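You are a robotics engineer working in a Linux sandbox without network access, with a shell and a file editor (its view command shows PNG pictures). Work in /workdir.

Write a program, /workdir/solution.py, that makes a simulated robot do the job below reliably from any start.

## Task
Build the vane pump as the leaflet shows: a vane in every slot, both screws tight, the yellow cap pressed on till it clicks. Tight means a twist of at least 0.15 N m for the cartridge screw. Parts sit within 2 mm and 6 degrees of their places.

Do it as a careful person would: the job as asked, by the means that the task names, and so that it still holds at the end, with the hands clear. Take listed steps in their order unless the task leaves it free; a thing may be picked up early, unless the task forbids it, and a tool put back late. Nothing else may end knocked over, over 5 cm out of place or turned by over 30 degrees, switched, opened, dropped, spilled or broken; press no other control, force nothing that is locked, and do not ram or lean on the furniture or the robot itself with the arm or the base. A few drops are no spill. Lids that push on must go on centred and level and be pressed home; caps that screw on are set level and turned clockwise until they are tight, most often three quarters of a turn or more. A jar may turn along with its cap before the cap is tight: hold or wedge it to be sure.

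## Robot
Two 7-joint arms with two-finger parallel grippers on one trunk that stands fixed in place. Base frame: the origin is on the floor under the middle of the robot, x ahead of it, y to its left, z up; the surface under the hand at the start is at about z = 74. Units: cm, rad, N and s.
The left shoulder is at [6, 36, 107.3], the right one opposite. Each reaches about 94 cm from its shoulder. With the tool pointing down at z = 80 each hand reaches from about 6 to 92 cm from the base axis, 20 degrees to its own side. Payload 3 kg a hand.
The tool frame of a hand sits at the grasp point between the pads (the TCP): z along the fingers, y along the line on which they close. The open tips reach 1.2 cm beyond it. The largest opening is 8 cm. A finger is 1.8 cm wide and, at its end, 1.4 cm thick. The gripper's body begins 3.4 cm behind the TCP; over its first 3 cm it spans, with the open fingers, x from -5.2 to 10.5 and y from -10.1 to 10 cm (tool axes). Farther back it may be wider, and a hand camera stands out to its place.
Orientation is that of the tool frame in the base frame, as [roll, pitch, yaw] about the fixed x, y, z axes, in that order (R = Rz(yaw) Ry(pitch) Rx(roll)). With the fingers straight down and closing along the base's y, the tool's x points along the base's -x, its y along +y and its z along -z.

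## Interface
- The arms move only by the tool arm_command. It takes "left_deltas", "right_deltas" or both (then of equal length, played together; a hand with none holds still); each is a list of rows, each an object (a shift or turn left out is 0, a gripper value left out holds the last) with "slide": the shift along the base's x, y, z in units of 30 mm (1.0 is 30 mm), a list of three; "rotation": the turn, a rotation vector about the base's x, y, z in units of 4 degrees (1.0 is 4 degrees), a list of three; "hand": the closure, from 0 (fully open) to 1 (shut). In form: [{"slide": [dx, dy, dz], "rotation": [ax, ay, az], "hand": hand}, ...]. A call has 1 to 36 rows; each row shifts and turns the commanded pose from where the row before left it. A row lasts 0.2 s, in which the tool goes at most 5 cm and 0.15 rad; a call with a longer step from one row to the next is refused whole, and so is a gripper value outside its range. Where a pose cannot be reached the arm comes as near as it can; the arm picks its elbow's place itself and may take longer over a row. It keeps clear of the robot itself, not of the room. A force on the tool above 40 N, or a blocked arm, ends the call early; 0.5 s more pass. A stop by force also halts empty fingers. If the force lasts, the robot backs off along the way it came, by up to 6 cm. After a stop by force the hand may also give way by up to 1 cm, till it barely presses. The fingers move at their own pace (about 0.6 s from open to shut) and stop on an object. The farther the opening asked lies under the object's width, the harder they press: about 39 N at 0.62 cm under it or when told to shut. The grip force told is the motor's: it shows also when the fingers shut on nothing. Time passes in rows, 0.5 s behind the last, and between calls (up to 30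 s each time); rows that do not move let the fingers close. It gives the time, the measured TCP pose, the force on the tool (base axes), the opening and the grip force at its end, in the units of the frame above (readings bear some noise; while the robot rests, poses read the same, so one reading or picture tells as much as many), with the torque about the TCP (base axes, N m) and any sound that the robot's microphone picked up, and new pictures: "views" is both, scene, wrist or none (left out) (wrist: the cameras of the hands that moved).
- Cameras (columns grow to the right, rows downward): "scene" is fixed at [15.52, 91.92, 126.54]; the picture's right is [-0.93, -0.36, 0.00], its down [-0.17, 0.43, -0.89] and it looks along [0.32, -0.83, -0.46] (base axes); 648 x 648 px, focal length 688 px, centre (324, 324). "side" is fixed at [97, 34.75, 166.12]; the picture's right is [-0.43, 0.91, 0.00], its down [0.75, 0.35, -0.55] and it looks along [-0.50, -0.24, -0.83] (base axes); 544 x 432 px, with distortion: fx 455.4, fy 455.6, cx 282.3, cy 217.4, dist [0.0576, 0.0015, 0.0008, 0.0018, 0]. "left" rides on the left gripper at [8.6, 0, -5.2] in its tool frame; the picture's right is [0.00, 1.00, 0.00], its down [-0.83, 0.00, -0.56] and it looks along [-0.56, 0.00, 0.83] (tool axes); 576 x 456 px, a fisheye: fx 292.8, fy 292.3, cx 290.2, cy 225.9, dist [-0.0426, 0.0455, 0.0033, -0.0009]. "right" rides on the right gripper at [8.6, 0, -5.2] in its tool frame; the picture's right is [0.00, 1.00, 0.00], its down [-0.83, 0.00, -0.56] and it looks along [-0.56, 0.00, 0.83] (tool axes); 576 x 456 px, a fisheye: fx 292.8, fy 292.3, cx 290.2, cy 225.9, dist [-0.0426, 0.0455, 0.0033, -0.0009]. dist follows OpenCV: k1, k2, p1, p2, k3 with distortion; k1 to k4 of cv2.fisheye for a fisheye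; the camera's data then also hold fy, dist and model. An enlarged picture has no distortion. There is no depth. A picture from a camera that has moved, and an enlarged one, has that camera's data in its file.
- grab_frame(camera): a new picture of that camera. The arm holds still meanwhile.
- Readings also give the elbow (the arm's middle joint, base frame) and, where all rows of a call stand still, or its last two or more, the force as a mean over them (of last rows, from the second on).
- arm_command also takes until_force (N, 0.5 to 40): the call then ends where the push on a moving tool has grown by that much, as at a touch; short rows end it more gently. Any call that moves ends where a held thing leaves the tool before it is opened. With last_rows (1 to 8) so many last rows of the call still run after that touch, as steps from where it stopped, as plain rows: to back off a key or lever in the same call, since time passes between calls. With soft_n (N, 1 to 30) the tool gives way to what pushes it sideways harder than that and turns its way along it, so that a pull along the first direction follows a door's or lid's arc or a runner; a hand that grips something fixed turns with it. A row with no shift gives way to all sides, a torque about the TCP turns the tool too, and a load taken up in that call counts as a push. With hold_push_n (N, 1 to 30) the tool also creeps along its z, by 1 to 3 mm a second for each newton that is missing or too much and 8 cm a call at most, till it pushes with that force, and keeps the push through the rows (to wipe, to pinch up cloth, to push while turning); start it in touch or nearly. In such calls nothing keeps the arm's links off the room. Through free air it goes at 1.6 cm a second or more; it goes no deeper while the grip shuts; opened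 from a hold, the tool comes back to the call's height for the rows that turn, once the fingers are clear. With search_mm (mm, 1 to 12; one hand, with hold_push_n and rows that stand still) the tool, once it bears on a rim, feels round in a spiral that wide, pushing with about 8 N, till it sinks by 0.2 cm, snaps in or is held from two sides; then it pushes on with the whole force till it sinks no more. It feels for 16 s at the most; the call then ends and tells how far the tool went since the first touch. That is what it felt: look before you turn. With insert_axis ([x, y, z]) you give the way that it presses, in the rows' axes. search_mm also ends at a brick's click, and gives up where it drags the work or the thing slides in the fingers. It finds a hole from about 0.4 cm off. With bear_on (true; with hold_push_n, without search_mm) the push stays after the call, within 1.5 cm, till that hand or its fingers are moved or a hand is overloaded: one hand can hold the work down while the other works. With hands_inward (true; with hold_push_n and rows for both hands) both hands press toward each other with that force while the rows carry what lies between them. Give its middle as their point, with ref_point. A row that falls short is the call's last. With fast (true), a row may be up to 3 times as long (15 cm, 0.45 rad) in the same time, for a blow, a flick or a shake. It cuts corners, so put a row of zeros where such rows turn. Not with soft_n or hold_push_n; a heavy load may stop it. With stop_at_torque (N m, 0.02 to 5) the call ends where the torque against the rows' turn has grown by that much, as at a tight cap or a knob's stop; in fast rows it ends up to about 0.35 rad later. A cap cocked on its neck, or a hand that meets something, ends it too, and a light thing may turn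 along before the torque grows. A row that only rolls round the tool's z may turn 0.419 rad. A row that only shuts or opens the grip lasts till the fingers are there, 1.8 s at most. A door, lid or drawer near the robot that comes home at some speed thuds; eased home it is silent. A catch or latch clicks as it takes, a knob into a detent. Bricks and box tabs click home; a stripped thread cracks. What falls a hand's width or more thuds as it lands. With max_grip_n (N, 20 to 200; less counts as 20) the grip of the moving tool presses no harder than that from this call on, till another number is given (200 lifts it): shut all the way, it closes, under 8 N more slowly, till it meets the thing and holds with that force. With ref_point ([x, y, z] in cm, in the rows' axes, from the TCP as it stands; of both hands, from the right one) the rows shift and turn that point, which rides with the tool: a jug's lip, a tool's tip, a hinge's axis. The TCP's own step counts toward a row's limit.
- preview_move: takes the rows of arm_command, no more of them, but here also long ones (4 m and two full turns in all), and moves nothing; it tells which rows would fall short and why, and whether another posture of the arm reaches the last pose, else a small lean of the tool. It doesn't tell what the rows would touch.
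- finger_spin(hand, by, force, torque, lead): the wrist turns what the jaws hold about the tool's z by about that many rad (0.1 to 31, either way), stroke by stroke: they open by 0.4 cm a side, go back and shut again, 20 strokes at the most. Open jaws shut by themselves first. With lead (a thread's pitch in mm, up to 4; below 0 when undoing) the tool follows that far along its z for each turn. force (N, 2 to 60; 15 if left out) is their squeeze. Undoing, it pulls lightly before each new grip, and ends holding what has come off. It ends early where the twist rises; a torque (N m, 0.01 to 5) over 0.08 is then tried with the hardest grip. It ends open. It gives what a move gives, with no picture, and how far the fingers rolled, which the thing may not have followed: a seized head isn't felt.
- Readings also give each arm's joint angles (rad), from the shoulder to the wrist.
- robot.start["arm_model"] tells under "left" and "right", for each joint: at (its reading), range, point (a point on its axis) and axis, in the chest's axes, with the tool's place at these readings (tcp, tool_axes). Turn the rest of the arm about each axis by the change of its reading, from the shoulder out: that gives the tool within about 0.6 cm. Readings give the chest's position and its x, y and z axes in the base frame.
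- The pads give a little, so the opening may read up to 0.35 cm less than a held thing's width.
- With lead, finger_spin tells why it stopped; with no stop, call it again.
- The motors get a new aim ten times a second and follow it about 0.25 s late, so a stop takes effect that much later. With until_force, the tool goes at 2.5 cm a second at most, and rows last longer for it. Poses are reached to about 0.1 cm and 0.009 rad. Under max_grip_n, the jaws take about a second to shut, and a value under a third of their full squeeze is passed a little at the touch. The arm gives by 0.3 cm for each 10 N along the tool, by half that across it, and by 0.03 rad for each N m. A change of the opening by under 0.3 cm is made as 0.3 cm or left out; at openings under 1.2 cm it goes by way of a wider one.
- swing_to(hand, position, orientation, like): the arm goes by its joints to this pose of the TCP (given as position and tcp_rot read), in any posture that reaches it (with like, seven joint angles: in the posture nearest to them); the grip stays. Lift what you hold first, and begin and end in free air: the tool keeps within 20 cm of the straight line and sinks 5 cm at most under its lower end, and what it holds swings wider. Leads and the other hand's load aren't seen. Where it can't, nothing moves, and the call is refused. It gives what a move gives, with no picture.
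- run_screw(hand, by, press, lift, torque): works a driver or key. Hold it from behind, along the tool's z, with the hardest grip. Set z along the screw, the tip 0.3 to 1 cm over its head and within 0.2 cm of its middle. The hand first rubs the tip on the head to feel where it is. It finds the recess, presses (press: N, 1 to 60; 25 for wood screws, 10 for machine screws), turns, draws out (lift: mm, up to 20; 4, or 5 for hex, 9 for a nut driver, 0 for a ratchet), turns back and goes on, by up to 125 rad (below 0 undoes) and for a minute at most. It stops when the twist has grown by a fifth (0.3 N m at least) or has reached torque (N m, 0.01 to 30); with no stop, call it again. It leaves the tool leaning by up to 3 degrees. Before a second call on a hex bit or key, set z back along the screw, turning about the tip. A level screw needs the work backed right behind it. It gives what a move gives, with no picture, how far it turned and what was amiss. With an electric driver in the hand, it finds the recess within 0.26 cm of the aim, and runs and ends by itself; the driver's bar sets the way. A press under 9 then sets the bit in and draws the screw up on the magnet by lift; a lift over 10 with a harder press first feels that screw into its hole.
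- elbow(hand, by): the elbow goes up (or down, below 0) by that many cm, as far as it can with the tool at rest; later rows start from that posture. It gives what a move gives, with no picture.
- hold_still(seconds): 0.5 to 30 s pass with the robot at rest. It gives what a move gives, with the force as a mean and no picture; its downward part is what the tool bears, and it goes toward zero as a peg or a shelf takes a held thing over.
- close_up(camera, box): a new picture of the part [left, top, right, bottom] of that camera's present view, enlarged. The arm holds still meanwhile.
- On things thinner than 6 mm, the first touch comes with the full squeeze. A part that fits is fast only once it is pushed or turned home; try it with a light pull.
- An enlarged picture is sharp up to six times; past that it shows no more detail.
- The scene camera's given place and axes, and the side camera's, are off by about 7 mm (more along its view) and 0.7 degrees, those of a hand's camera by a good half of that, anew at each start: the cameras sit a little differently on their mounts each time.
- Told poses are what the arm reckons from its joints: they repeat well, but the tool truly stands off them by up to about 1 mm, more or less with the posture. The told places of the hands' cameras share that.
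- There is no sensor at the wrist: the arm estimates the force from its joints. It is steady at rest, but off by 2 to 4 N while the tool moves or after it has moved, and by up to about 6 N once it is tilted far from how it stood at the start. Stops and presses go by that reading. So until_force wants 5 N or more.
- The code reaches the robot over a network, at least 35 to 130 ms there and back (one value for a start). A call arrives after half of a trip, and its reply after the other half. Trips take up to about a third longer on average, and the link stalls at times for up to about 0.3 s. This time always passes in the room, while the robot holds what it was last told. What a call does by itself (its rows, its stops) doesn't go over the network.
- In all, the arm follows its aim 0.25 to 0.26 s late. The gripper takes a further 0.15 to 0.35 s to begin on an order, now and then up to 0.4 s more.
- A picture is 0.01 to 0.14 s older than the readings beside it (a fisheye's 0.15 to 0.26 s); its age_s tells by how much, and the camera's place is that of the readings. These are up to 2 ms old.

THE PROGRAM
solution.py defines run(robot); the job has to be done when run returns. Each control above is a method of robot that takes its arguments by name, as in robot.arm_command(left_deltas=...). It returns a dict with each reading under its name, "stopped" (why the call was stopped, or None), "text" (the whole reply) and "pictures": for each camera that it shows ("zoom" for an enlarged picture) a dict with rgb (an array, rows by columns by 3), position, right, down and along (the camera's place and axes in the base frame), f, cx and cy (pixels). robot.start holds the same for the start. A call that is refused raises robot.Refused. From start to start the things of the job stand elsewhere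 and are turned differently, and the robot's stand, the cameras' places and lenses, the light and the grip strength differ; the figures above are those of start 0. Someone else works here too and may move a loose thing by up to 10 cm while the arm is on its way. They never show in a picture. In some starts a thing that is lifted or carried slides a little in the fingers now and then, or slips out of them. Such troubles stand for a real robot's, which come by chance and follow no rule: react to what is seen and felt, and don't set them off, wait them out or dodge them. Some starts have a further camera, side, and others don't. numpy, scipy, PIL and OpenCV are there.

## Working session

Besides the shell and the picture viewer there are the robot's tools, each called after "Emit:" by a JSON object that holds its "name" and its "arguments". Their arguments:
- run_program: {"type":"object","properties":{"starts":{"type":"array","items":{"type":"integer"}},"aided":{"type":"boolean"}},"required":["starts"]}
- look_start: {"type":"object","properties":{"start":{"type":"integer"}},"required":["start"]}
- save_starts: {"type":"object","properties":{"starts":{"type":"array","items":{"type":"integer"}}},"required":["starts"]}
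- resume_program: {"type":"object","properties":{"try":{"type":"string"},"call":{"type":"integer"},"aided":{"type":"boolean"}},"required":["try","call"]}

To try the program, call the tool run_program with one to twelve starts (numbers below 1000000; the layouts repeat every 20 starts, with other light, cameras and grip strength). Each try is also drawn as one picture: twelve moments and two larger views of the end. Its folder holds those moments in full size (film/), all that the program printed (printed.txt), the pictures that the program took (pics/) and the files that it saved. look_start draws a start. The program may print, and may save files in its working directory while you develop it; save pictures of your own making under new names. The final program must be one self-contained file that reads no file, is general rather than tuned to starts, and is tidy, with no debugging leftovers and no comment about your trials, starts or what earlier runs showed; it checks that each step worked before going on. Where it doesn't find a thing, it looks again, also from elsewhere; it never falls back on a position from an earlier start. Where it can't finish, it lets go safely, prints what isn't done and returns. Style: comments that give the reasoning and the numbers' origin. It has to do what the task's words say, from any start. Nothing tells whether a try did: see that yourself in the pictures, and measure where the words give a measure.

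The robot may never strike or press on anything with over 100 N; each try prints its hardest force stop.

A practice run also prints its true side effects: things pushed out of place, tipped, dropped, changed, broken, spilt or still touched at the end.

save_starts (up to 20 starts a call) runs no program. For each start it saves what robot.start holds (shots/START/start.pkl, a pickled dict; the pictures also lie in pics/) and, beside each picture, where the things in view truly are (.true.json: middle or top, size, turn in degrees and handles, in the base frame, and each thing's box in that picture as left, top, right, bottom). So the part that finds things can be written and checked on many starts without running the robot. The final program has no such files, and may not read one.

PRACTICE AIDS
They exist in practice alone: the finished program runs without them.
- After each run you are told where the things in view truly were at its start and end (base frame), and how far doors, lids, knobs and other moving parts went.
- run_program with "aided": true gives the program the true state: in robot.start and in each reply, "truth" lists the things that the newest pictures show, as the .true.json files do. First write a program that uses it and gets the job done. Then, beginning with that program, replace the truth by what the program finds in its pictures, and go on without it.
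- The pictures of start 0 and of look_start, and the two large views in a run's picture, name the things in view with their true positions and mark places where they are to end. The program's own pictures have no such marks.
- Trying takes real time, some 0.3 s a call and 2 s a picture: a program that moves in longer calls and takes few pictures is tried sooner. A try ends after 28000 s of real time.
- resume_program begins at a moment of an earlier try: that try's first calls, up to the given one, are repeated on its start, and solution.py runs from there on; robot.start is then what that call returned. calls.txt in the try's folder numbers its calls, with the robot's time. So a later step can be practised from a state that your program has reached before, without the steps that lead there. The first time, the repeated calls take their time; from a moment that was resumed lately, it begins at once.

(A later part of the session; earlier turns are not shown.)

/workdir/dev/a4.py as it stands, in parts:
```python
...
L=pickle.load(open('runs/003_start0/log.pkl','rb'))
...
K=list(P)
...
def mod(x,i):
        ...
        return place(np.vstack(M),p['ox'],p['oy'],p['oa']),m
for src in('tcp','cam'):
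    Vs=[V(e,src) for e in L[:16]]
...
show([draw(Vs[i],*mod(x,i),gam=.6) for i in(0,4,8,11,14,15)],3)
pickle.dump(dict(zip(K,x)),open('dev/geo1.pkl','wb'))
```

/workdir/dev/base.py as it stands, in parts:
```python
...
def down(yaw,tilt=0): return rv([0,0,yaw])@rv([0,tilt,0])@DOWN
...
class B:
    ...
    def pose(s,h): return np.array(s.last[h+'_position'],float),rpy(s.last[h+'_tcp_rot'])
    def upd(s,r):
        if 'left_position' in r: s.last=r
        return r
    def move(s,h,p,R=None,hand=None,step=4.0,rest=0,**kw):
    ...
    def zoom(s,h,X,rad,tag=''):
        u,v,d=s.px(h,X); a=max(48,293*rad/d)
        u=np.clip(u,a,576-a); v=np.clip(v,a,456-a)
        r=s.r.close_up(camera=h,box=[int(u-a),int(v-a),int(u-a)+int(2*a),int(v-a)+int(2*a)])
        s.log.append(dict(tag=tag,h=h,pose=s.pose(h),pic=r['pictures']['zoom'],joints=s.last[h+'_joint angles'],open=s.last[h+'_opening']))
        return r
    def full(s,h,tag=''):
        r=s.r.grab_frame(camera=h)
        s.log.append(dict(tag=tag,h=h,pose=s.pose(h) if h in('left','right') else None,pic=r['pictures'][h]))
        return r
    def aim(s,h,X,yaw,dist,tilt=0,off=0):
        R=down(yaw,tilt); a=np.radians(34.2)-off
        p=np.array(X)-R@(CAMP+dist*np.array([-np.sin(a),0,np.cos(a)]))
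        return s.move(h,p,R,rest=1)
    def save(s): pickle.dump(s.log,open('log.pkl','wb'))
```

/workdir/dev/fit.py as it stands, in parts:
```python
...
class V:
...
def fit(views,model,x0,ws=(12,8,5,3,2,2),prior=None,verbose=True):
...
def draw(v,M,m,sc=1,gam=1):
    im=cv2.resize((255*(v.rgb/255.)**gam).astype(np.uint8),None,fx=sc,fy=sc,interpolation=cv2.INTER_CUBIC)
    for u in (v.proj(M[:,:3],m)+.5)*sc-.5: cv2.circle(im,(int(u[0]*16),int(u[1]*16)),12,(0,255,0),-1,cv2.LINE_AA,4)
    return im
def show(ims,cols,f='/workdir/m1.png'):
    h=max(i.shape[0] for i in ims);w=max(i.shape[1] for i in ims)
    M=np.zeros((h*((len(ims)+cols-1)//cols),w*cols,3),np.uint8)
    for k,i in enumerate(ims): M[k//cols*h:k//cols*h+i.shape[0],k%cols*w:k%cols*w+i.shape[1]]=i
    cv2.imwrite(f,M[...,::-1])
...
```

View /workdir/m1.png

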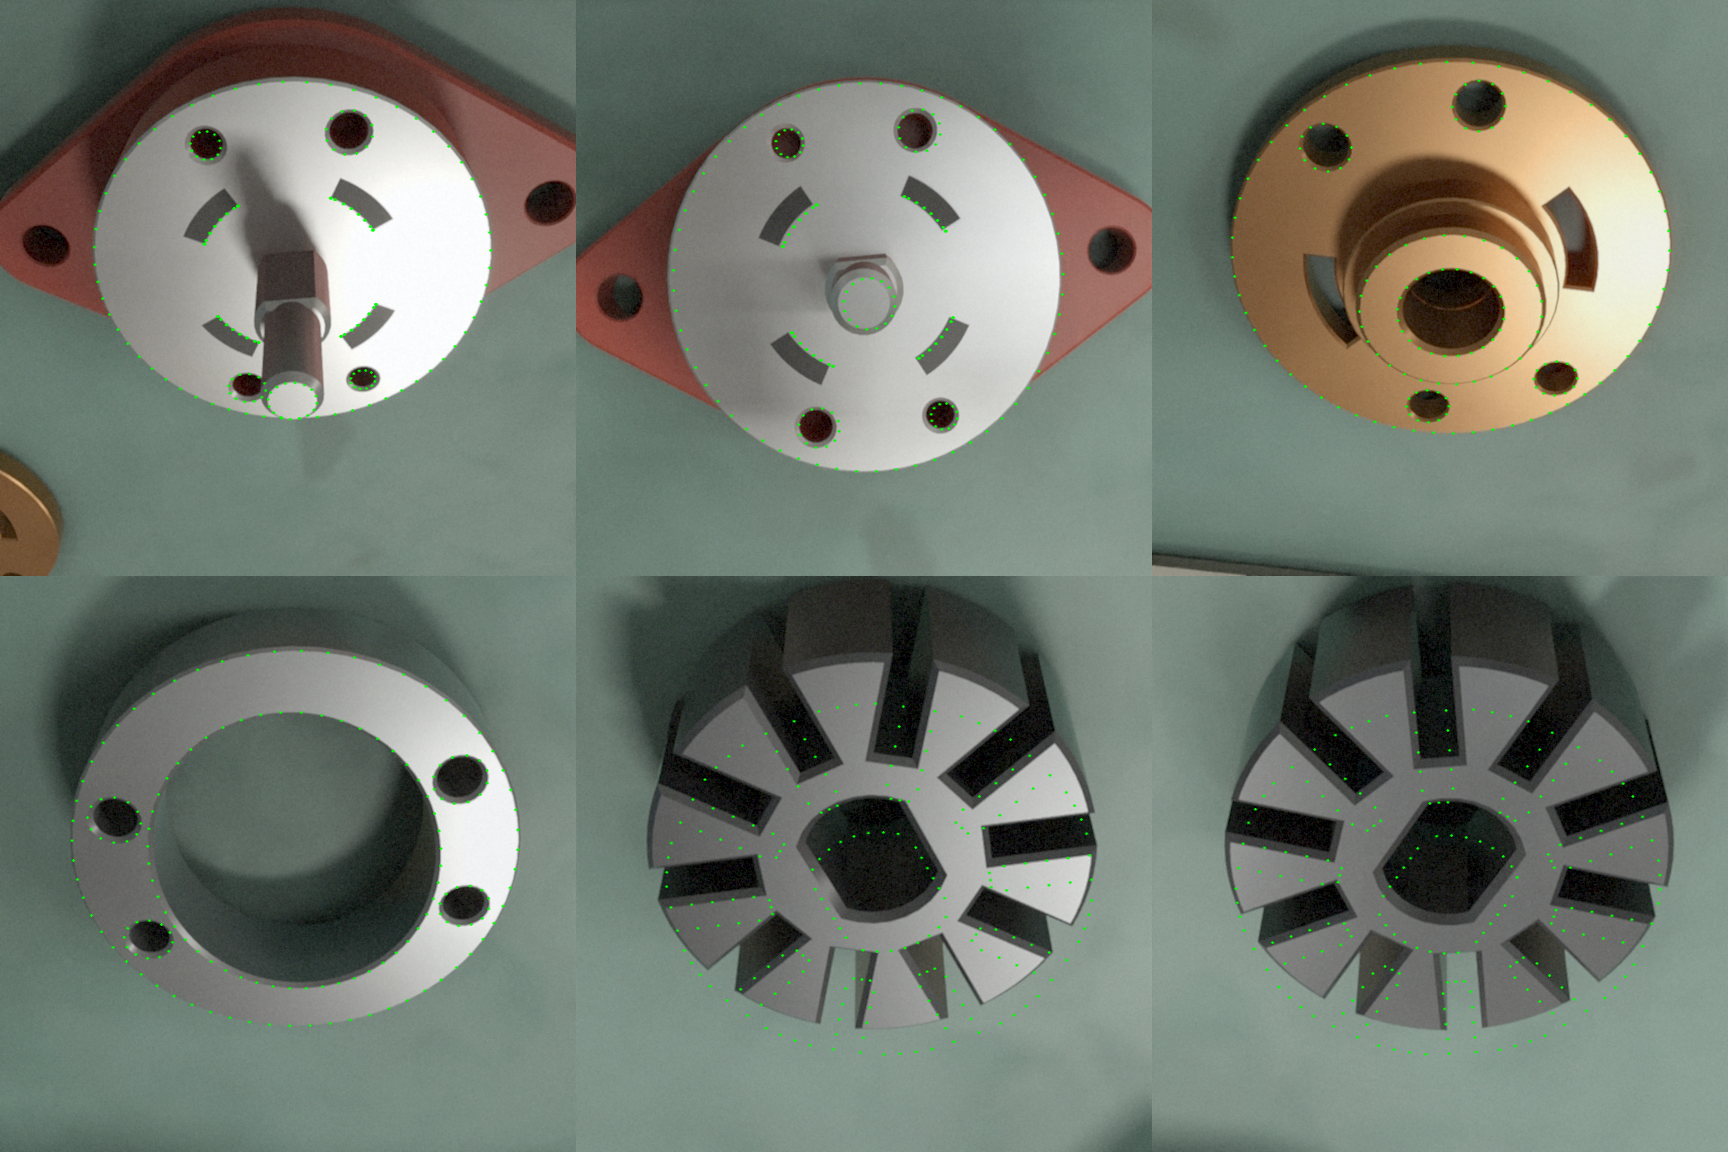

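```bash
cd /workdir; cat > dev/a5.py <<'E'
exec(open('dev/a4.py').read().split("for src in")[0])
G=pickle.load(open('dev/geo1.pkl','rb'))
G.update(pi=2.08,po=2.55,pa=15,b2=.405,oz=76.24,oR=2.6,sw=.28,si=1.33,dr=.9,df=.7,ox=35.39,oy=7.32)
for src in('cam','tcp'):
    Vs=[V(e,src) for e in L[:16]]
    x0=np.array([G[k] for k in K]); pr=np.array([.5 if k not in('cz','oz','pt','st') else .01 for k in K]); pr[K.index('ha')]=2; pr[K.index('pa')]=2
    if src=='tcp':
        for k in('bx','px','cx','ox'): x0[K.index(k)]-=.12
        x0[0]+=0;x0[2]-=.06
    x=fit(Vs,mod,x0,ws=(8,8,6,5,4,3,2),prior=pr)
    print(src,{k:round(float(v),3) for k,v in zip(K,x)})
    G=dict(zip(K,x))
    # per-view free shift
    for i,v in enumerate(Vs):
        M,m=mod(x,i)
        d=fit([v],lambda d,i:(M+[*d,0,0,0],m),[0,0,0],ws=(5,3,2),verbose=False)
        print(v.tag,d.round(3),end='; ')
    if src=='cam':
        show([draw(Vs[i],*mod(x,i),gam=.6) for i in(0,13,14)],3); pickle.dump(G,open('dev/geo2.pkl','wb'))
E
time python3 dev/a5.py
```

```text
median 0.31720107990138713 n 2595 of 2972 inl 0.7576107899807322
cam {'mx': 0.02, 'my': -0.333, 'mz': -0.345, 'rx': 0.001, 'ry': 0.002, 'rz': -0.034, 'bx': 47.268, 'by': 15.366, 'ba': 1.701, 'bz': 77.555, 'bR': 4.697, 'hr': 3.785, 'ha': 65.983, 'b1': 0.502, 'b2': 0.441, 'st': 81.977, 'sr': 0.468, 'pi': 2.227, 'po': 2.739, 'pa': 16.825, 'px': 60.014, 'py': 2.645, 'pyaw': -1.264, 'pz': 74.694, 'pR': 4.608, 'ph': 0.502, 'hubr': 1.808, 'hubi': 1.063, 'pt': 76.185, 'cx': 64.346, 'cy': -27.948, 'ca': -2.971, 'cz': 76.185, 'cR': 4.579, 'ch': 0.528, 'cA': 3.407, 'cB': 3.018, 'ox': 35.291, 'oy': 7.25, 'oa': -2.653, 'oz': 76.196, 'oR': 2.761, 'sw': 0.322, 'si': 1.415, 'dr': 0.971, 'df': 0.758}
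body [-0.004  0.005 -0.005]; body [ 0.012 -0.002 -0.014]; body [-0.003  0.002 -0.001]; body [-0.002  0.014  0.029]; body [-0.055 -0.079  0.08 ]; body [-0.097 -0.039  0.047]; body [ 0.162  0.055 -0.093]; plate [-0.059 -0.07  -0.013]; plate [ 0.006  0.007 -0.004]; plate [-0.    -0.002 -0.003]; ring [0.073 0.03  0.135]; ring [ 0.018  0.007 -0.023]; ring [-0.005 -0.004  0.006]; rotor [ 0.002 -0.005  0.007]; rotor [ 0.021  0.001 -0.051]; rotor [-0.003 -0.005  0.018]; median 0.35828742707060585 n 2640 of 2972 inl 0.7246212121212121
tcp {'mx': -0.529, 'my': 0.294, 'mz': 0.459, 'rx': 0.0, 'ry': 0.0, 'rz': 0.035, 'bx': 47.111, 'by': 15.417, 'ba': 1.634, 'bz': 77.643, 'bR': 4.405, 'hr': 3.567, 'ha': 66.015, 'b1': 0.462, 'b2': 0.404, 'st': 81.786, 'sr': 0.441, 'pi': 2.087, 'po': 2.565, 'pa': 16.785, 'px': 59.917, 'py': 2.687, 'pyaw': -1.333, 'pz': 74.719, 'pR': 4.351, 'ph': 0.475, 'hubr': 1.706, 'hubi': 1.004, 'pt': 76.117, 'cx': 64.229, 'cy': -27.934, 'ca': -3.038, 'cz': 76.231, 'cR': 4.315, 'ch': 0.498, 'cA': 3.215, 'cB': 2.842, 'ox': 35.173, 'oy': 7.291, 'oa': -2.72, 'oz': 76.215, 'oR': 2.601, 'sw': 0.301, 'si': 1.333, 'dr': 0.912, 'df': 0.715}
body [ 0.013 -0.001 -0.019]; body [ 0.025 -0.015  0.001]; body [-0.001  0.004  0.003]; body [-0.014  0.015  0.004]; body [ 0.009 -0.122  0.007]; body [-0.015 -0.014  0.039]; body [-0.051 -0.022  0.034]; plate [-0.025 -0.119 -0.057]; plate [0.001 0.007 0.014]; plate [-0.004 -0.003 -0.006]; ring [ 0.011  0.033 -0.014]; ring [ 0.003 -0.019 -0.007]; ring [-0.001  0.002 -0.001]; rotor [0.001 0.01  0.003]; rotor [ 0.011 -0.004 -0.015]; rotor [-0.004 -0.005  0.008]; 
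real	0m27.591s
user	0m36.949s
sys	0m0.149s
```

View /workdir/m1.png

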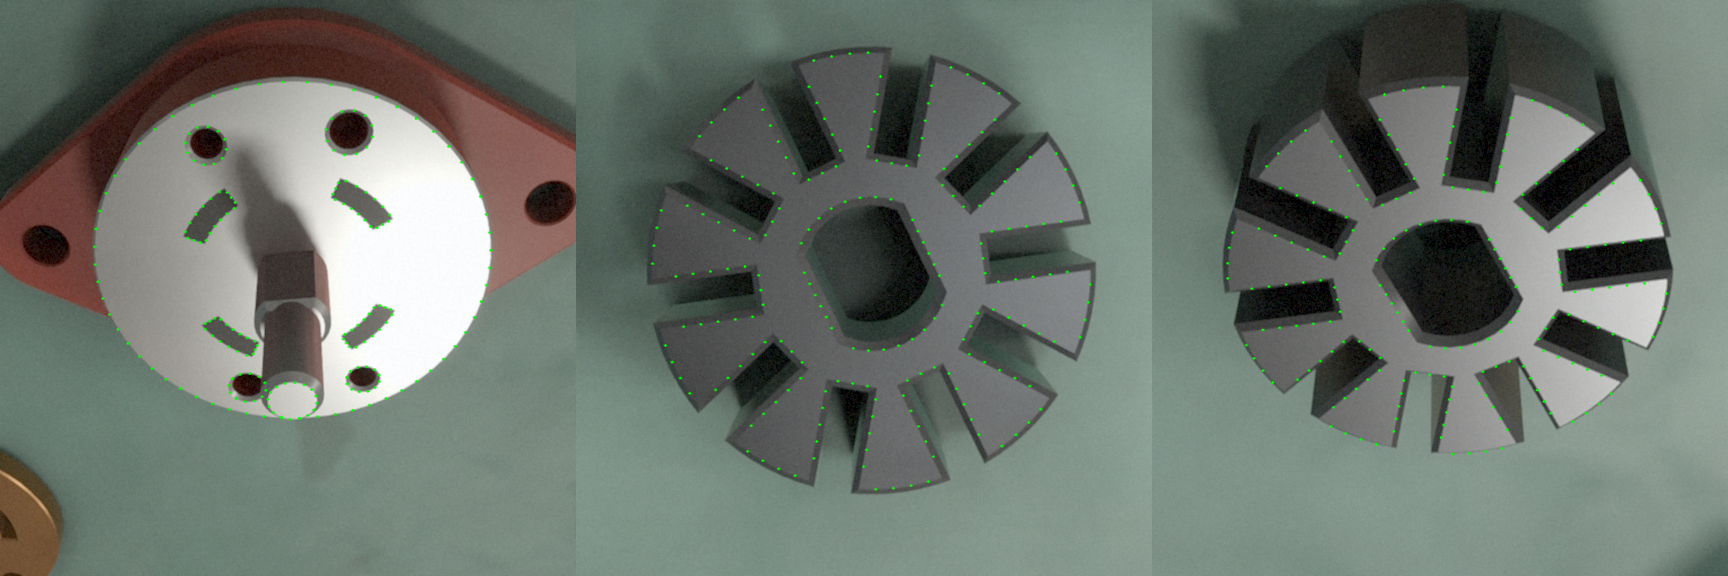

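```bash
cd /workdir; cat > dev/e2.py <<'E'
def run(robot):
    b=B(robot)
    b.move('left',[40,50,105])
    X=np.array([47.1,15.4,78])
    for yaw,d in ((0,(0,0,9)),(0,(6,0,9)),(0,(0,5,9)),(0,(0,-5,9)),(0,(0,0,16)),(1.3,(0,0,9)),(2.6,(0,0,9)),(-0.8,(0,0,9))):
        b.move('right',X+d,down(yaw),rest=1); b.zoom('right',X,6,'body')
    T=X+[0,0,9]
    for i in range(5): b.move('right',T,down(0))
    for i in range(4):
        r=b.upd(robot.arm_command(right_deltas=[dict(slide=[0.01,0,0])])); print(r['right_position'],r['right_tcp_rot'])
    for i in range(3):
        r=b.upd(robot.arm_command(right_deltas=[dict()])); print(r['right_position'],r['right_tcp_rot'])
    b.move('right',[40,0,98])
    for nm,X,rad,dist in (('pins',[37,-10.6,76.5],4.5,18),('pinrack',[37,-15,76],10,22),('bush',[31.5,-21.5,75],3,18),('key',[48,-21.5,80],7,24),('screw',[62.5,-13,74.5],3,16)):
        for yaw,tilt in ((0,0),(1.57,0)):
            b.aim('right',X,yaw,dist,tilt=tilt); b.zoom('right',X,rad,nm)
        b.move('right',b.pose('right')[0]+[0,0,10],down(0))
    b.move('right',[50,-15,100],down(0))
    for o in (1,0.75,0.5):
        b.move('right',b.pose('right')[0],hand=o,rest=4); b.zoom('right',b.pose('right')[0],3,'fing')
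    # left hand looks at the right hand's fingers
    b.move('right',[50,0,100],down(1.57),hand=0)
    for k in range(2):
        b.move('left',[50,22+4*k,104],down(-1.57,-0.5)); 
        b.full('left')
    for nm,X,rad,dist in (('vanes',[38,36,76],4,16),('vanerack',[38,36,76],12,22),('cap',[62,42,75],3.5,16)):
        for yaw,tilt in ((0,0),(-1.57,0)):
            b.aim('left',X,yaw,dist,tilt=tilt); b.zoom('left',X,rad,nm)
    b.save()
E
cat dev/base.py dev/e2.py > solution.py
cat > dev/a6.py <<'E'
from fit import *
import json
st=pickle.load(open('shots/0/start.pkl','rb'))
c=st['pictures']['scene']
for nm,uv,z in(('bush',(463,287),75),('key',(386,272),77),('screw',(283,290),74.4),('screw2',(462,334),74.4),('cap',(120,488),75.3)):
    d=c['along']+c['right']*(uv[0]-324)/c['f']+c['down']*(uv[1]-324)/c['f']; print(nm,c['position']+d*(z-c['position'][2])/d[2])
for nm,uv,z in(('pin',(430,296),78.4),('ring',(315,256),76.2)):
    d=c['along']+c['right']*(uv[0]-324)/c['f']+c['down']*(uv[1]-324)/c['f']; print(nm,c['position']+d*(z-c['position'][2])/d[2])
E
python3 dev/a6.py
```

```text
bush [ 33.4794 -24.5041  75.    ]
key [ 47.3374 -21.581   77.    ]
screw [ 64.1681 -12.5787  74.4   ]
screw2 [30.239  -7.3656 74.4   ]
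cap [58.3067 44.434  75.3   ]
pin [ 36.6918 -11.2002  78.4   ]
ring [ 63.2833 -26.1278  76.2   ]
```

```bash
cd /workdir; sed -i 's/\[31.5,-21.5,75\]/[33.8,-26,75]/; s/\[48,-21.5,80\]/[48,-23.5,80]/; s/\[62.5,-13,74.5\]/[64.8,-14,74.5]/; s/\[62,42,75\]/[58.5,43.5,75]/' dev/e2.py; cat dev/base.py dev/e2.py > solution.py
```

```text
(no output)
```

Emit:
{"name": "run_program", "arguments": {"starts": [0]}}

```text
start 0: the program ran to its end; ended at 81 s after 79 calls; force stops 0; side effects: none; picture: runs/004_start0/film.png
truly, at the start (base frame, cm): vane pump body middle [47.1, 15.4, 77.9], turned 96.0 degrees; locating pin middle [37.0, -8.4, 76.5], turned -90.0 degrees; locating pin middle [37.0, -12.8, 76.5], turned -90.0 degrees; cam ring middle [64.2, -28.0, 75.1], turned -172.0 degrees; slotted rotor middle [35.2, 7.3, 75.1], turned -154.0 degrees; vane middle [38.0, 27.6, 75.6], turned -90.0 degrees; vane middle [38.0, 31.8, 75.6], turned -90.0 degrees; vane middle [38.0, 36.0, 75.6], turned -90.0 degrees; vane middle [38.0, 40.2, 75.6], turned -90.0 degrees; vane middle [38.0, 44.4, 75.6], turned -90.0 degrees; vane middle [47.0, 27.6, 75.6], turned -90.0 degrees; vane middle [47.0, 31.8, 75.6], turned -90.0 degrees; vane middle [47.0, 36.0, 75.6], turned -90.0 degrees; vane middle [47.0, 40.2, 75.6], turned -90.0 degrees; vane middle [47.0, 44.4, 75.6], turned -90.0 degrees; pressure plate middle [59.9, 2.6, 75.1], turned -74.0 degrees
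truly, at the end (base frame, cm): vane pump body middle [47.1, 15.4, 77.9], turned 96.0 degrees; locating pin middle [37.0, -8.4, 76.5], turned -90.0 degrees; locating pin middle [37.0, -12.8, 76.5], turned -90.0 degrees; cam ring middle [64.2, -28.0, 75.1], turned -172.0 degrees; slotted rotor middle [35.2, 7.3, 75.1], turned -154.0 degrees; vane middle [38.0, 27.6, 75.6], turned -90.0 degrees; vane middle [38.0, 31.8, 75.6], turned -90.0 degrees; vane middle [38.0, 36.0, 75.6], turned -90.0 degrees; vane middle [38.0, 40.2, 75.6], turned -90.0 degrees; vane middle [38.0, 44.4, 75.6], turned -90.0 degrees; vane middle [47.0, 27.6, 75.6], turned -90.0 degrees; vane middle [47.0, 31.8, 75.6], turned -90.0 degrees; vane middle [47.0, 36.0, 75.6], turned -90.0 degrees; vane middle [47.0, 40.2, 75.6], turned -90.0 degrees; vane middle [47.0, 44.4, 75.6], turned -90.0 degrees; pressure plate middle [59.9, 2.6, 75.1], turned -74.0 degrees
.7, -2.9, 0.7] o 8.0 t 38.9
move right [ 32.28 -26.    84.69] err [ 6.248 24.49  11.913] [-0.0022 -0.0128 -0.9266] F [-1.7, -2.2, 1.6] o 8.0 t 39.8
move right [ 33.8  -27.52  84.69] err [ 4.591 25.948 11.893] [ 0.0095 -0.0135 -2.4985] F [-1.8, -2.7, 0.5] o 8.0 t 40.8
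move right [ 38.39  -1.57 106.58] err [-0.14  0.06 -9.89] [-0.0032 -0.0146 -0.9266] F [-0.8, -2.7, -0.1] o 8.0 t 41.7
move right [ 43.11 -23.5   94.65] err [-4.9  21.88  2.02] [-0.0073 -0.0184 -0.9215] F [-0.5, -3.6, -0.6] o 8.0 t 42.6
move right [ 48.   -28.39  94.65] err [-9.906 26.74   2.   ] [ 0.0091 -0.0205 -2.4915] F [-0.3, -3.4, -0.8] o 8.0 t 43.6
move right [ 38.09  -1.65 106.65] err [ 0.    0.01 -9.87] [-0.0073 -0.0184 -0.9215] F [-0.8, -2.9, -0.6] o 8.0 t 44.6
move right [ 64.41 -14.    82.53] err [-26.317  12.34   14.127] [-0.0073 -0.0184 -0.9215] F [-1.2, -2.0, -0.3] o 8.0 t 45.4
move right [ 64.8  -14.39  82.53] err [-26.81   12.723  14.157] [ 0.0117 -0.032  -2.4834] F [-1.6, -0.2, 0.2] o 8.0 t 46.4
move right [ 37.99  -1.67 106.69] err [ 0.    0.09 -9.9 ] [-0.0113 -0.0244 -0.9135] F [-1.4, -0.7, 0.4] o 8.0 t 47.4
move right [ 50 -15 100] err [-12.11  13.36  -3.23] [-0.0113 -0.0244 -0.9135] F [-1.4, -0.8, 0.1] o 8.0 t 48.2
move right [37.89 -1.64 96.77] err [0. 0. 0.] [0. 0. 0.] F [-1.4, -0.8, 0.0] o 0.0 t 50.6
move right [37.89 -1.64 96.77] err [0. 0. 0.] [0. 0. 0.] F [-1.5, -0.8, 0.1] o 1.99 t 52.8
move right [37.89 -1.64 96.77] err [0. 0. 0.] [0. 0. 0.] F [-1.5, -0.8, 0.1] o 4.0 t 55.0
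move right [ 50   0 100] err [-12.13  -1.63  -3.12] [ 0.0117 -0.032  -2.4834] F [-1.7, -1.0, 0.0] o 8.0 t 56.5
move left [ 50  22 104] err [-0.01  0.01  0.05] [ 0.001  -0.0049 -0.0019] F [1.0, 1.8, -0.9] o 8.0 t 59.5
move left [ 50  26 104] err [-0.03  0.05 -0.01] [-0.006   0.0031  0.0007] F [3.2, -0.6, -1.6] o 8.0 t 60.5
move left [37.61 36.   84.03] err [-0.007  0.    -0.003] [-0.0036  0.004   0.0016] F [1.4, 0.6, -0.6] o 8.0 t 63.9
move left [38.   36.39 84.03] err [ 0.06  -0.073  0.017] [-0.     -0.0004 -0.0046] F [1.8, 0.6, 0.3] o 8.0 t 67.3
move left [34.23 36.   89.  ] err [-0.074  0.    -0.066] [0.0056 0.     0.0046] F [2.8, 1.9, -0.9] o 8.0 t 70.7
move left [38.   39.77 89.  ] err [ 0.043 -0.016  0.124] [-0.003   0.0036  0.0024] F [0.6, -1.4, -0.9] o 8.0 t 74.1
move left [58.11 43.5  83.03] err [-0.047 -0.12  -0.063] [-0.0004  0.001  -0.0036] F [1.6, 0.8, 0.7] o 8.0 t 77.5
move left [58.5  43.89 83.03] err [ 0.05  -0.013  0.077] [ 0.004  -0.0016 -0.0026] F [1.9, -0.8, -1.1] o 8.0 t 80.8
```

```bash
cd /workdir; head -32 runs/004_start0/printed.txt | cut -c1-200; cat runs/004_start0/calls.txt | sed -n 14,42p | cut -c1-250
```

```text
move left [ 40  50 105] err [ 0.02  0.03 -0.01] [-0.003 -0.002 -0.   ] F [2.4, -1.4, -0.9] o 8.0 t 1.4
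move right [47.1 15.4 87. ] err [-0.01  0.02 -0.01] [-0.0004 -0.      0.0016] F [-0.3, -2.9, 1.3] o 8.0 t 3.5
move right [53.1 15.4 87. ] err [ 0.   -0.02  0.05] [-0.0004  0.002   0.0016] F [0.0, -2.5, 1.7] o 8.0 t 4.8
move right [47.1 20.4 87. ] err [-0.03  0.02  0.05] [-0.0006 -0.002  -0.0016] F [0.3, -2.7, -0.6] o 8.0 t 6.2
move right [47.1 10.4 87. ] err [ 0.04  0.02 -0.04] [ 0.0016 -0.002  -0.0016] F [0.6, -2.4, -0.6] o 8.0 t 7.8
move right [47.1 15.4 94. ] err [-0.01 -0.04 -0.01] [-0.0006  0.     -0.0016] F [-0.6, -3.9, 1.4] o 8.0 t 9.4
move right [47.1 15.4 87. ] err [ 0.05 -0.04  0.02] [-0.0015  0.0021  0.0036] F [-0.1, -1.1, 0.3] o 8.0 t 12.5
move right [47.1 15.4 87. ] err [-0.01 -0.05 -0.04] [ 0.002  -0.0036 -0.0024] F [-1.0, -2.9, 0.2] o 8.0 t 15.4
move right [47.1 15.4 87. ] err [ 0.05 -0.05  0.02] [ 0.0017 -0.0057 -0.2786] F [0.8, -3.1, 0.6] o 8.0 t 20.7
move right [47.1 15.4 87. ] err [ 0.04 -0.04  0.01] [ 0.0016 -0.0046 -1.0786] F [0.9, -3.2, 0.6] o 8.0 t 21.7
move right [47.1 15.4 87. ] err [ 0.04 -0.04  0.01] [ 0.0016 -0.0046 -1.0786] F [0.9, -3.2, 0.7] o 8.0 t 22.5
move right [47.1 15.4 87. ] err [ 0.04 -0.04  0.01] [ 0.0016 -0.0046 -1.0786] F [0.9, -3.2, 0.6] o 8.0 t 23.3
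move right [47.1 15.4 87. ] err [ 0.04 -0.04  0.01] [ 0.0016 -0.0046 -1.0786] F [0.9, -3.2, 0.6] o 8.0 t 24.2
move right [47.1 15.4 87. ] err [ 0.04 -0.04  0.01] [ 0.0016 -0.0046 -1.0786] F [0.9, -3.2, 0.6] o 8.0 t 25.0
[47.14, 15.36, 87.01] [3.138, 0.003, 2.063]
[47.13, 15.35, 86.99] [3.138, 0.003, 2.063]
[47.19, 15.34, 87.01] [3.138, 0.003, 2.063]
[47.31, 15.29, 86.98] [3.138, 0.003, 2.063]
[47.3, 15.3, 86.97] [3.138, 0.003, 2.063]
[47.3, 15.3, 86.97] [3.138, 0.003, 2.063]
[47.3, 15.3, 86.97] [3.138, 0.003, 2.063]
move right [40  0 98] err [-0.11  0.06  0.01] [ 0.0032 -0.0039  0.    ] F [-0.3, -2.1, 1.1] o 8.0 t 33.0
move right [ 35.48 -10.6   86.19] err [ 3.808  9.31  10.363] [ 0.0033 -0.0063 -0.9446] F [0.2, -3.3, -0.5] o 8.0 t 34.2
move right [ 37.   -12.12  86.19] err [ 2.181 10.798 10.373] [ 0.0087 -0.0028 -2.5146] F [0.0, -3.2, -0.7] o 8.0 t 35.2
move right [ 39.18  -1.32 106.56] err [-0.12  0.05 -9.89] [ 0.0033 -0.0063 -0.9446] F [0.8, -5.2, -0.1] o 8.0 t 36.1
move right [ 33.23 -15.    89.  ] err [ 5.706 13.68   7.584] [-0.0032 -0.0146 -0.9356] F [0.4, -3.7, -0.6] o 8.0 t 37.0
move right [ 37.   -18.77  89.  ] err [ 1.833 17.406  7.604] [ 0.0094 -0.0136 -2.5055] F [0.6, -3.5, 0.0] o 8.0 t 38.0
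move right [ 38.83  -1.36 106.6 ] err [-0.1   0.03 -9.89] [-0.0023 -0.0128 -0.9356] F [-0.7, -2.9, 0.7] o 8.0 t 38.9
move right [ 32.28 -26.    84.69] err [ 6.248 24.49  11.913] [-0.0022 -0.0128 -0.9266] F [-1.7, -2.2, 1.6] o 8.0 t 39.8
move right [ 33.8  -27.52  84.69] err [ 4.591 25.948 11.893] [ 0.0095 -0.0135 -2.4985] F [-1.8, -2.7, 0.5] o 8.0 t 40.8
move right [ 38.39  -1.57 106.58] err [-0.14  0.06 -9.89] [-0.0032 -0.0146 -0.9266] F [-0.8, -2.7, -0.1] o 8.0 t 41.7
move right [ 43.11 -23.5   94.65] err [-4.9  21.88  2.02] [-0.0073 -0.0184 -0.9215] F [-0.5, -3.6, -0.6] o 8.0 t 42.6
14 15.4 s arm_command
15 15.6 s close_up
16 20.7 s arm_command
17 20.8 s close_up
18 21.7 s arm_command
19 22.5 s arm_command
20 23.3 s arm_command
21 24.2 s arm_command
22 25.0 s arm_command
23 25.9 s arm_command
24 26.7 s arm_command
25 27.7 s arm_command
26 28.7 s arm_command
27 29.5 s arm_command
28 30.3 s arm_command
29 31.2 s arm_command
30 33.0 s arm_command
31 34.2 s arm_command
32 34.3 s close_up
33 35.2 s arm_command
34 35.3 s close_up
35 36.1 s arm_command
36 37.0 s arm_command
37 37.1 s close_up
38 38.0 s arm_command
39 38.1 s close_up
40 38.9 s arm_command
41 39.8 s arm_command
42 39.9 s close_up
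```

```bash
cd /workdir; python3 - <<'E'
s=open('dev/e2.py').read()
s=s.replace("(2.6,(0,0,9)),(-0.8","(2.6,(0,0,9)),(0.9,(0,0,9)),(-0.8")
a=s.index("    for i in range(5): b.move('right',T"); b=s.index("    b.move('right',[40,0,98])")
s=s[:a]+'''    for i in range(4): b.move('right',T,down(0))
    for d in [[0.01,0,0]]*5+[[-0.01,0,0]]*6+[[0,0.02,0]]*3+[[0,-0.02,0]]*4+[[0,0,0]]*2+[[0,0,-0.3]]*2:
        r=b.upd(robot.arm_command(right_deltas=[dict(slide=d)])); print(d,r['right_position'],r['right_tcp_rot'])
'''+s[b:]
open('dev/e2.py','w').write(s)
E
cat dev/base.py dev/e2.py > solution.py
```

```text
(no output)
```

Emit:
{"name": "run_program", "arguments": {"starts": [0]}}

```text
start 0: the program ran to its end; ended at 127 s after 95 calls; force stops 0; side effects: none; picture: runs/005_start0/film.png
truly, at the start (base frame, cm): vane pump body middle [47.1, 15.4, 77.9], turned 96.0 degrees; locating pin middle [37.0, -8.4, 76.5], turned -90.0 degrees; locating pin middle [37.0, -12.8, 76.5], turned -90.0 degrees; cam ring middle [64.2, -28.0, 75.1], turned -172.0 degrees; slotted rotor middle [35.2, 7.3, 75.1], turned -154.0 degrees; vane middle [38.0, 27.6, 75.6], turned -90.0 degrees; vane middle [38.0, 31.8, 75.6], turned -90.0 degrees; vane middle [38.0, 36.0, 75.6], turned -90.0 degrees; vane middle [38.0, 40.2, 75.6], turned -90.0 degrees; vane middle [38.0, 44.4, 75.6], turned -90.0 degrees; vane middle [47.0, 27.6, 75.6], turned -90.0 degrees; vane middle [47.0, 31.8, 75.6], turned -90.0 degrees; vane middle [47.0, 36.0, 75.6], turned -90.0 degrees; vane middle [47.0, 40.2, 75.6], turned -90.0 degrees; vane middle [47.0, 44.4, 75.6], turned -90.0 degrees; pressure plate middle [59.9, 2.6, 75.1], turned -74.0 degrees
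truly, at the end (base frame, cm): vane pump body middle [47.1, 15.4, 77.9], turned 96.0 degrees; locating pin middle [37.0, -8.4, 76.5], turned -90.0 degrees; locating pin middle [37.0, -12.8, 76.5], turned -90.0 degrees; cam ring middle [64.2, -28.0, 75.1], turned -172.0 degrees; slotted rotor middle [35.2, 7.3, 75.1], turned -154.0 degrees; vane middle [38.0, 27.6, 75.6], turned -90.0 degrees; vane middle [38.0, 31.8, 75.6], turned -90.0 degrees; vane middle [38.0, 36.0, 75.6], turned -90.0 degrees; vane middle [38.0, 40.2, 75.6], turned -90.0 degrees; vane middle [38.0, 44.4, 75.6], turned -90.0 degrees; vane middle [47.0, 27.6, 75.6], turned -90.0 degrees; vane middle [47.0, 31.8, 75.6], turned -90.0 degrees; vane middle [47.0, 36.0, 75.6], turned -90.0 degrees; vane middle [47.0, 40.2, 75.6], turned -90.0 degrees; vane middle [47.0, 44.4, 75.6], turned -90.0 degrees; pressure plate middle [59.9, 2.6, 75.1], turned -74.0 degrees
-1.2, -0.4] o 8.0 t 63.9
move right [ 32.28 -26.    84.69] err [-0.082  0.    -0.027] [0.0016 0.002  0.0076] F [-0.5, -4.5, -0.4] o 8.0 t 66.5
move right [ 33.8  -27.52  84.69] err [ 0.121  0.008 -0.037] [ 0.004   0.0056 -0.0044] F [-0.9, -1.5, 0.1] o 8.0 t 69.9
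move right [ 33.92 -27.51  94.65] err [-0.08  0.01  0.01] [-0.0066 -0.003  -0.0056] F [-1.2, -3.6, -1.2] o 8.0 t 73.0
move right [ 43.11 -23.5   94.65] err [ 0.03 -0.03  0.02] [-0.0006  0.007   0.0066] F [-2.3, -2.7, -0.7] o 8.0 t 74.5
move right [ 48.   -28.39  94.65] err [-0.076  0.08  -0.01 ] [ 0.002   0.0016 -0.0044] F [-1.3, -1.8, 1.8] o 8.0 t 77.9
move right [ 47.92 -28.31 104.64] err [-0.05 -0.04 -0.02] [-0.0026  0.002  -0.0036] F [-1.3, -2.2, 2.2] o 8.0 t 81.0
move right [ 64.41 -14.    82.53] err [ 0.023  0.    -0.063] [0.0004 0.     0.0056] F [-1.1, -3.0, 1.2] o 8.0 t 83.5
move right [ 64.8  -14.39  82.53] err [0.08  0.003 0.057] [-0.      0.0066  0.0026] F [0.1, -0.7, -1.1] o 8.0 t 86.9
move right [ 64.88 -14.39  92.59] err [-0.03  0.01  0.  ] [ 0.0006  0.002  -0.0106] F [0.0, -3.2, 0.2] o 8.0 t 90.0
move right [ 50 -15 100] err [ 0.01  0.02 -0.06] [-0.0036 -0.003   0.0016] F [0.4, -1.3, 1.0] o 8.0 t 91.8
move right [ 50.01 -14.98  99.94] err [0.01 0.   0.04] [ 0.002 -0.002  0.009] F [1.4, -1.8, 0.9] o 0.0 t 94.5
move right [ 50.02 -14.98  99.98] err [0. 0. 0.] [0. 0. 0.] F [1.3, -1.8, 0.8] o 1.99 t 96.7
move right [ 50.02 -14.98  99.98] err [0. 0. 0.] [0. 0. 0.] F [1.3, -1.8, 0.9] o 4.0 t 98.8
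move right [ 50   0 100] err [-0.03 -0.03  0.  ] [-0.005   0.0016 -0.0014] F [1.3, -2.9, -0.4] o 8.0 t 102.0
move left [ 50  22 104] err [-0.05 -0.01  0.04] [ 0.001  -0.004  -0.0024] F [3.2, 1.1, -1.6] o 8.0 t 105.0
move left [ 50  26 104] err [ 0.    0.04 -0.04] [-0.004   0.0049 -0.0003] F [2.8, -0.6, -1.0] o 8.0 t 106.2
move left [37.61 36.   84.03] err [0.063 0.02  0.107] [-0.0016  0.003   0.0016] F [3.1, 1.2, 1.7] o 8.0 t 109.6
move left [38.   36.39 84.03] err [ 0.05  -0.013 -0.053] [-0.      0.0016  0.0024] F [3.0, 1.4, -0.3] o 8.0 t 113.0
move left [34.23 36.   89.  ] err [-0.024  0.05  -0.016] [ 0.0016 -0.001   0.0004] F [2.3, -0.7, 0.0] o 8.0 t 116.5
move left [38.   39.77 89.  ] err [ 0.003 -0.056 -0.006] [-0.002  -0.0036 -0.0026] F [1.2, 0.3, -1.7] o 8.0 t 119.9
move left [58.11 43.5  83.03] err [ 0.153  0.03  -0.023] [0.0004 0.003  0.0004] F [2.4, -1.2, 1.0] o 8.0 t 123.2
move left [58.5  43.89 83.03] err [-0.06   0.087 -0.033] [-0.002   0.0016 -0.0006] F [1.9, 0.8, 0.3] o 8.0 t 126.6
```

```bash
cd /workdir; sed -n 11,40p runs/005_start0/printed.txt | cut -c1-200; cat > dev/a7.py <<'E'
from fit import *
L=pickle.load(open('runs/005_start0/log.pkl','rb'))
print([(i,e['tag']) for i,e in enumerate(L)])
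ims=[cv2.resize((255*(e['pic']['rgb']/255.)**.7).astype(np.uint8),None,fx=.7,fy=.7,interpolation=cv2.INTER_AREA) for e in L[9:]]
show(ims[:12],4); show(ims[12:],4,'m2.png')
E
python3 dev/a7.py
```

```text
move right [47.1 15.4 87. ] err [0.05 0.11 0.01] [-0.0036 -0.004   0.0036] F [-0.3, -3.0, -0.4] o 8.0 t 24.6
move right [47.1 15.4 87. ] err [ 0.03 -0.03  0.  ] [ 0.0056 -0.     -0.0006] F [-0.9, -3.5, 0.3] o 8.0 t 25.4
move right [47.1 15.4 87. ] err [ 0.04 -0.05 -0.02] [-0.0036 -0.004   0.0004] F [-0.6, -4.0, -0.4] o 8.0 t 26.3
move right [47.1 15.4 87. ] err [-0.09  0.    0.02] [0.0016 0.009  0.0006] F [-0.1, -3.8, -0.2] o 8.0 t 27.1
[0.01, 0, 0] [47.02, 15.39, 87.01] [3.14, -0.009, -3.141]
[0.01, 0, 0] [47.11, 15.42, 86.98] [3.14, -0.009, -3.141]
[0.01, 0, 0] [47.1, 15.42, 87.0] [3.14, -0.009, -3.141]
[0.01, 0, 0] [47.1, 15.42, 86.99] [3.14, -0.009, -3.141]
[0.01, 0, 0] [47.24, 15.36, 86.99] [3.14, -0.009, -3.141]
[-0.01, 0, 0] [47.23, 15.37, 86.99] [3.14, -0.009, -3.141]
[-0.01, 0, 0] [47.15, 15.36, 87.01] [3.14, -0.007, -3.141]
[-0.01, 0, 0] [47.09, 15.44, 86.99] [3.14, -0.009, -3.141]
[-0.01, 0, 0] [47.1, 15.44, 86.99] [3.14, -0.009, -3.141]
[-0.01, 0, 0] [47.0, 15.39, 87.01] [3.14, -0.007, -3.141]
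[-0.01, 0, 0] [47.0, 15.38, 87.0] [3.14, -0.009, -3.141]
[0, 0.02, 0] [47.0, 15.39, 87.0] [3.14, -0.009, -3.141]
[0, 0.02, 0] [46.97, 15.51, 86.98] [3.14, -0.009, -3.141]
[0, 0.02, 0] [47.0, 15.58, 86.99] [-3.141, -0.009, -3.141]
[0, -0.02, 0] [47.02, 15.57, 87.03] [3.14, -0.009, -3.141]
[0, -0.02, 0] [47.07, 15.47, 87.02] [3.14, -0.009, -3.141]
[0, -0.02, 0] [47.03, 15.4, 87.04] [3.14, -0.007, -3.141]
[0, -0.02, 0] [47.04, 15.31, 87.0] [3.14, -0.009, -3.141]
[0, 0, 0] [47.03, 15.31, 87.0] [3.14, -0.009, -3.141]
[0, 0, 0] [47.03, 15.31, 86.99] [3.14, -0.009, -3.141]
[0, 0, -0.3] [47.03, 15.32, 86.1] [3.14, -0.009, -3.141]
[0, 0, -0.3] [47.02, 15.35, 85.25] [3.14, -0.007, -3.141]
move right [40  0 98] err [ 0.05  0.01 -0.18] [ 0.002  0.    -0.   ] F [-0.4, -0.9, 0.6] o 8.0 t 47.5
move right [ 35.48 -10.6   86.19] err [-0.032 -0.03   0.123] [-0.0016 -0.002   0.0016] F [-0.7, -2.4, 1.0] o 8.0 t 49.3
move right [ 37.   -12.12  86.19] err [0.041 0.108 0.003] [ 0.003  -0.0056 -0.0054] F [1.0, -3.4, 0.5] o 8.0 t 52.7
move right [ 37.04 -12.01  96.19] err [ 0.01 -0.04 -0.07] [ 0.0016 -0.     -0.0016] F [-1.6, -3.2, 0.4] o 8.0 t 55.9
[(0, 'body'), (1, 'body'), (2, 'body'), (3, 'body'), (4, 'body'), (5, 'body'), (6, 'body'), (7, 'body'), (8, 'body'), (9, 'pins'), (10, 'pins'), (11, 'pinrack'), (12, 'pinrack'), (13, 'bush'), (14, 'bush'), (15, 'key'), (16, 'key'), (17, 'screw'), (18, 'screw'), (19, 'fing'), (20, 'fing'), (21, 'fing'), (22, ''), (23, ''), (24, 'vanes'), (25, 'vanes'), (26, 'vanerack'), (27, 'vanerack'), (28, 'cap'), (29, 'cap')]
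```

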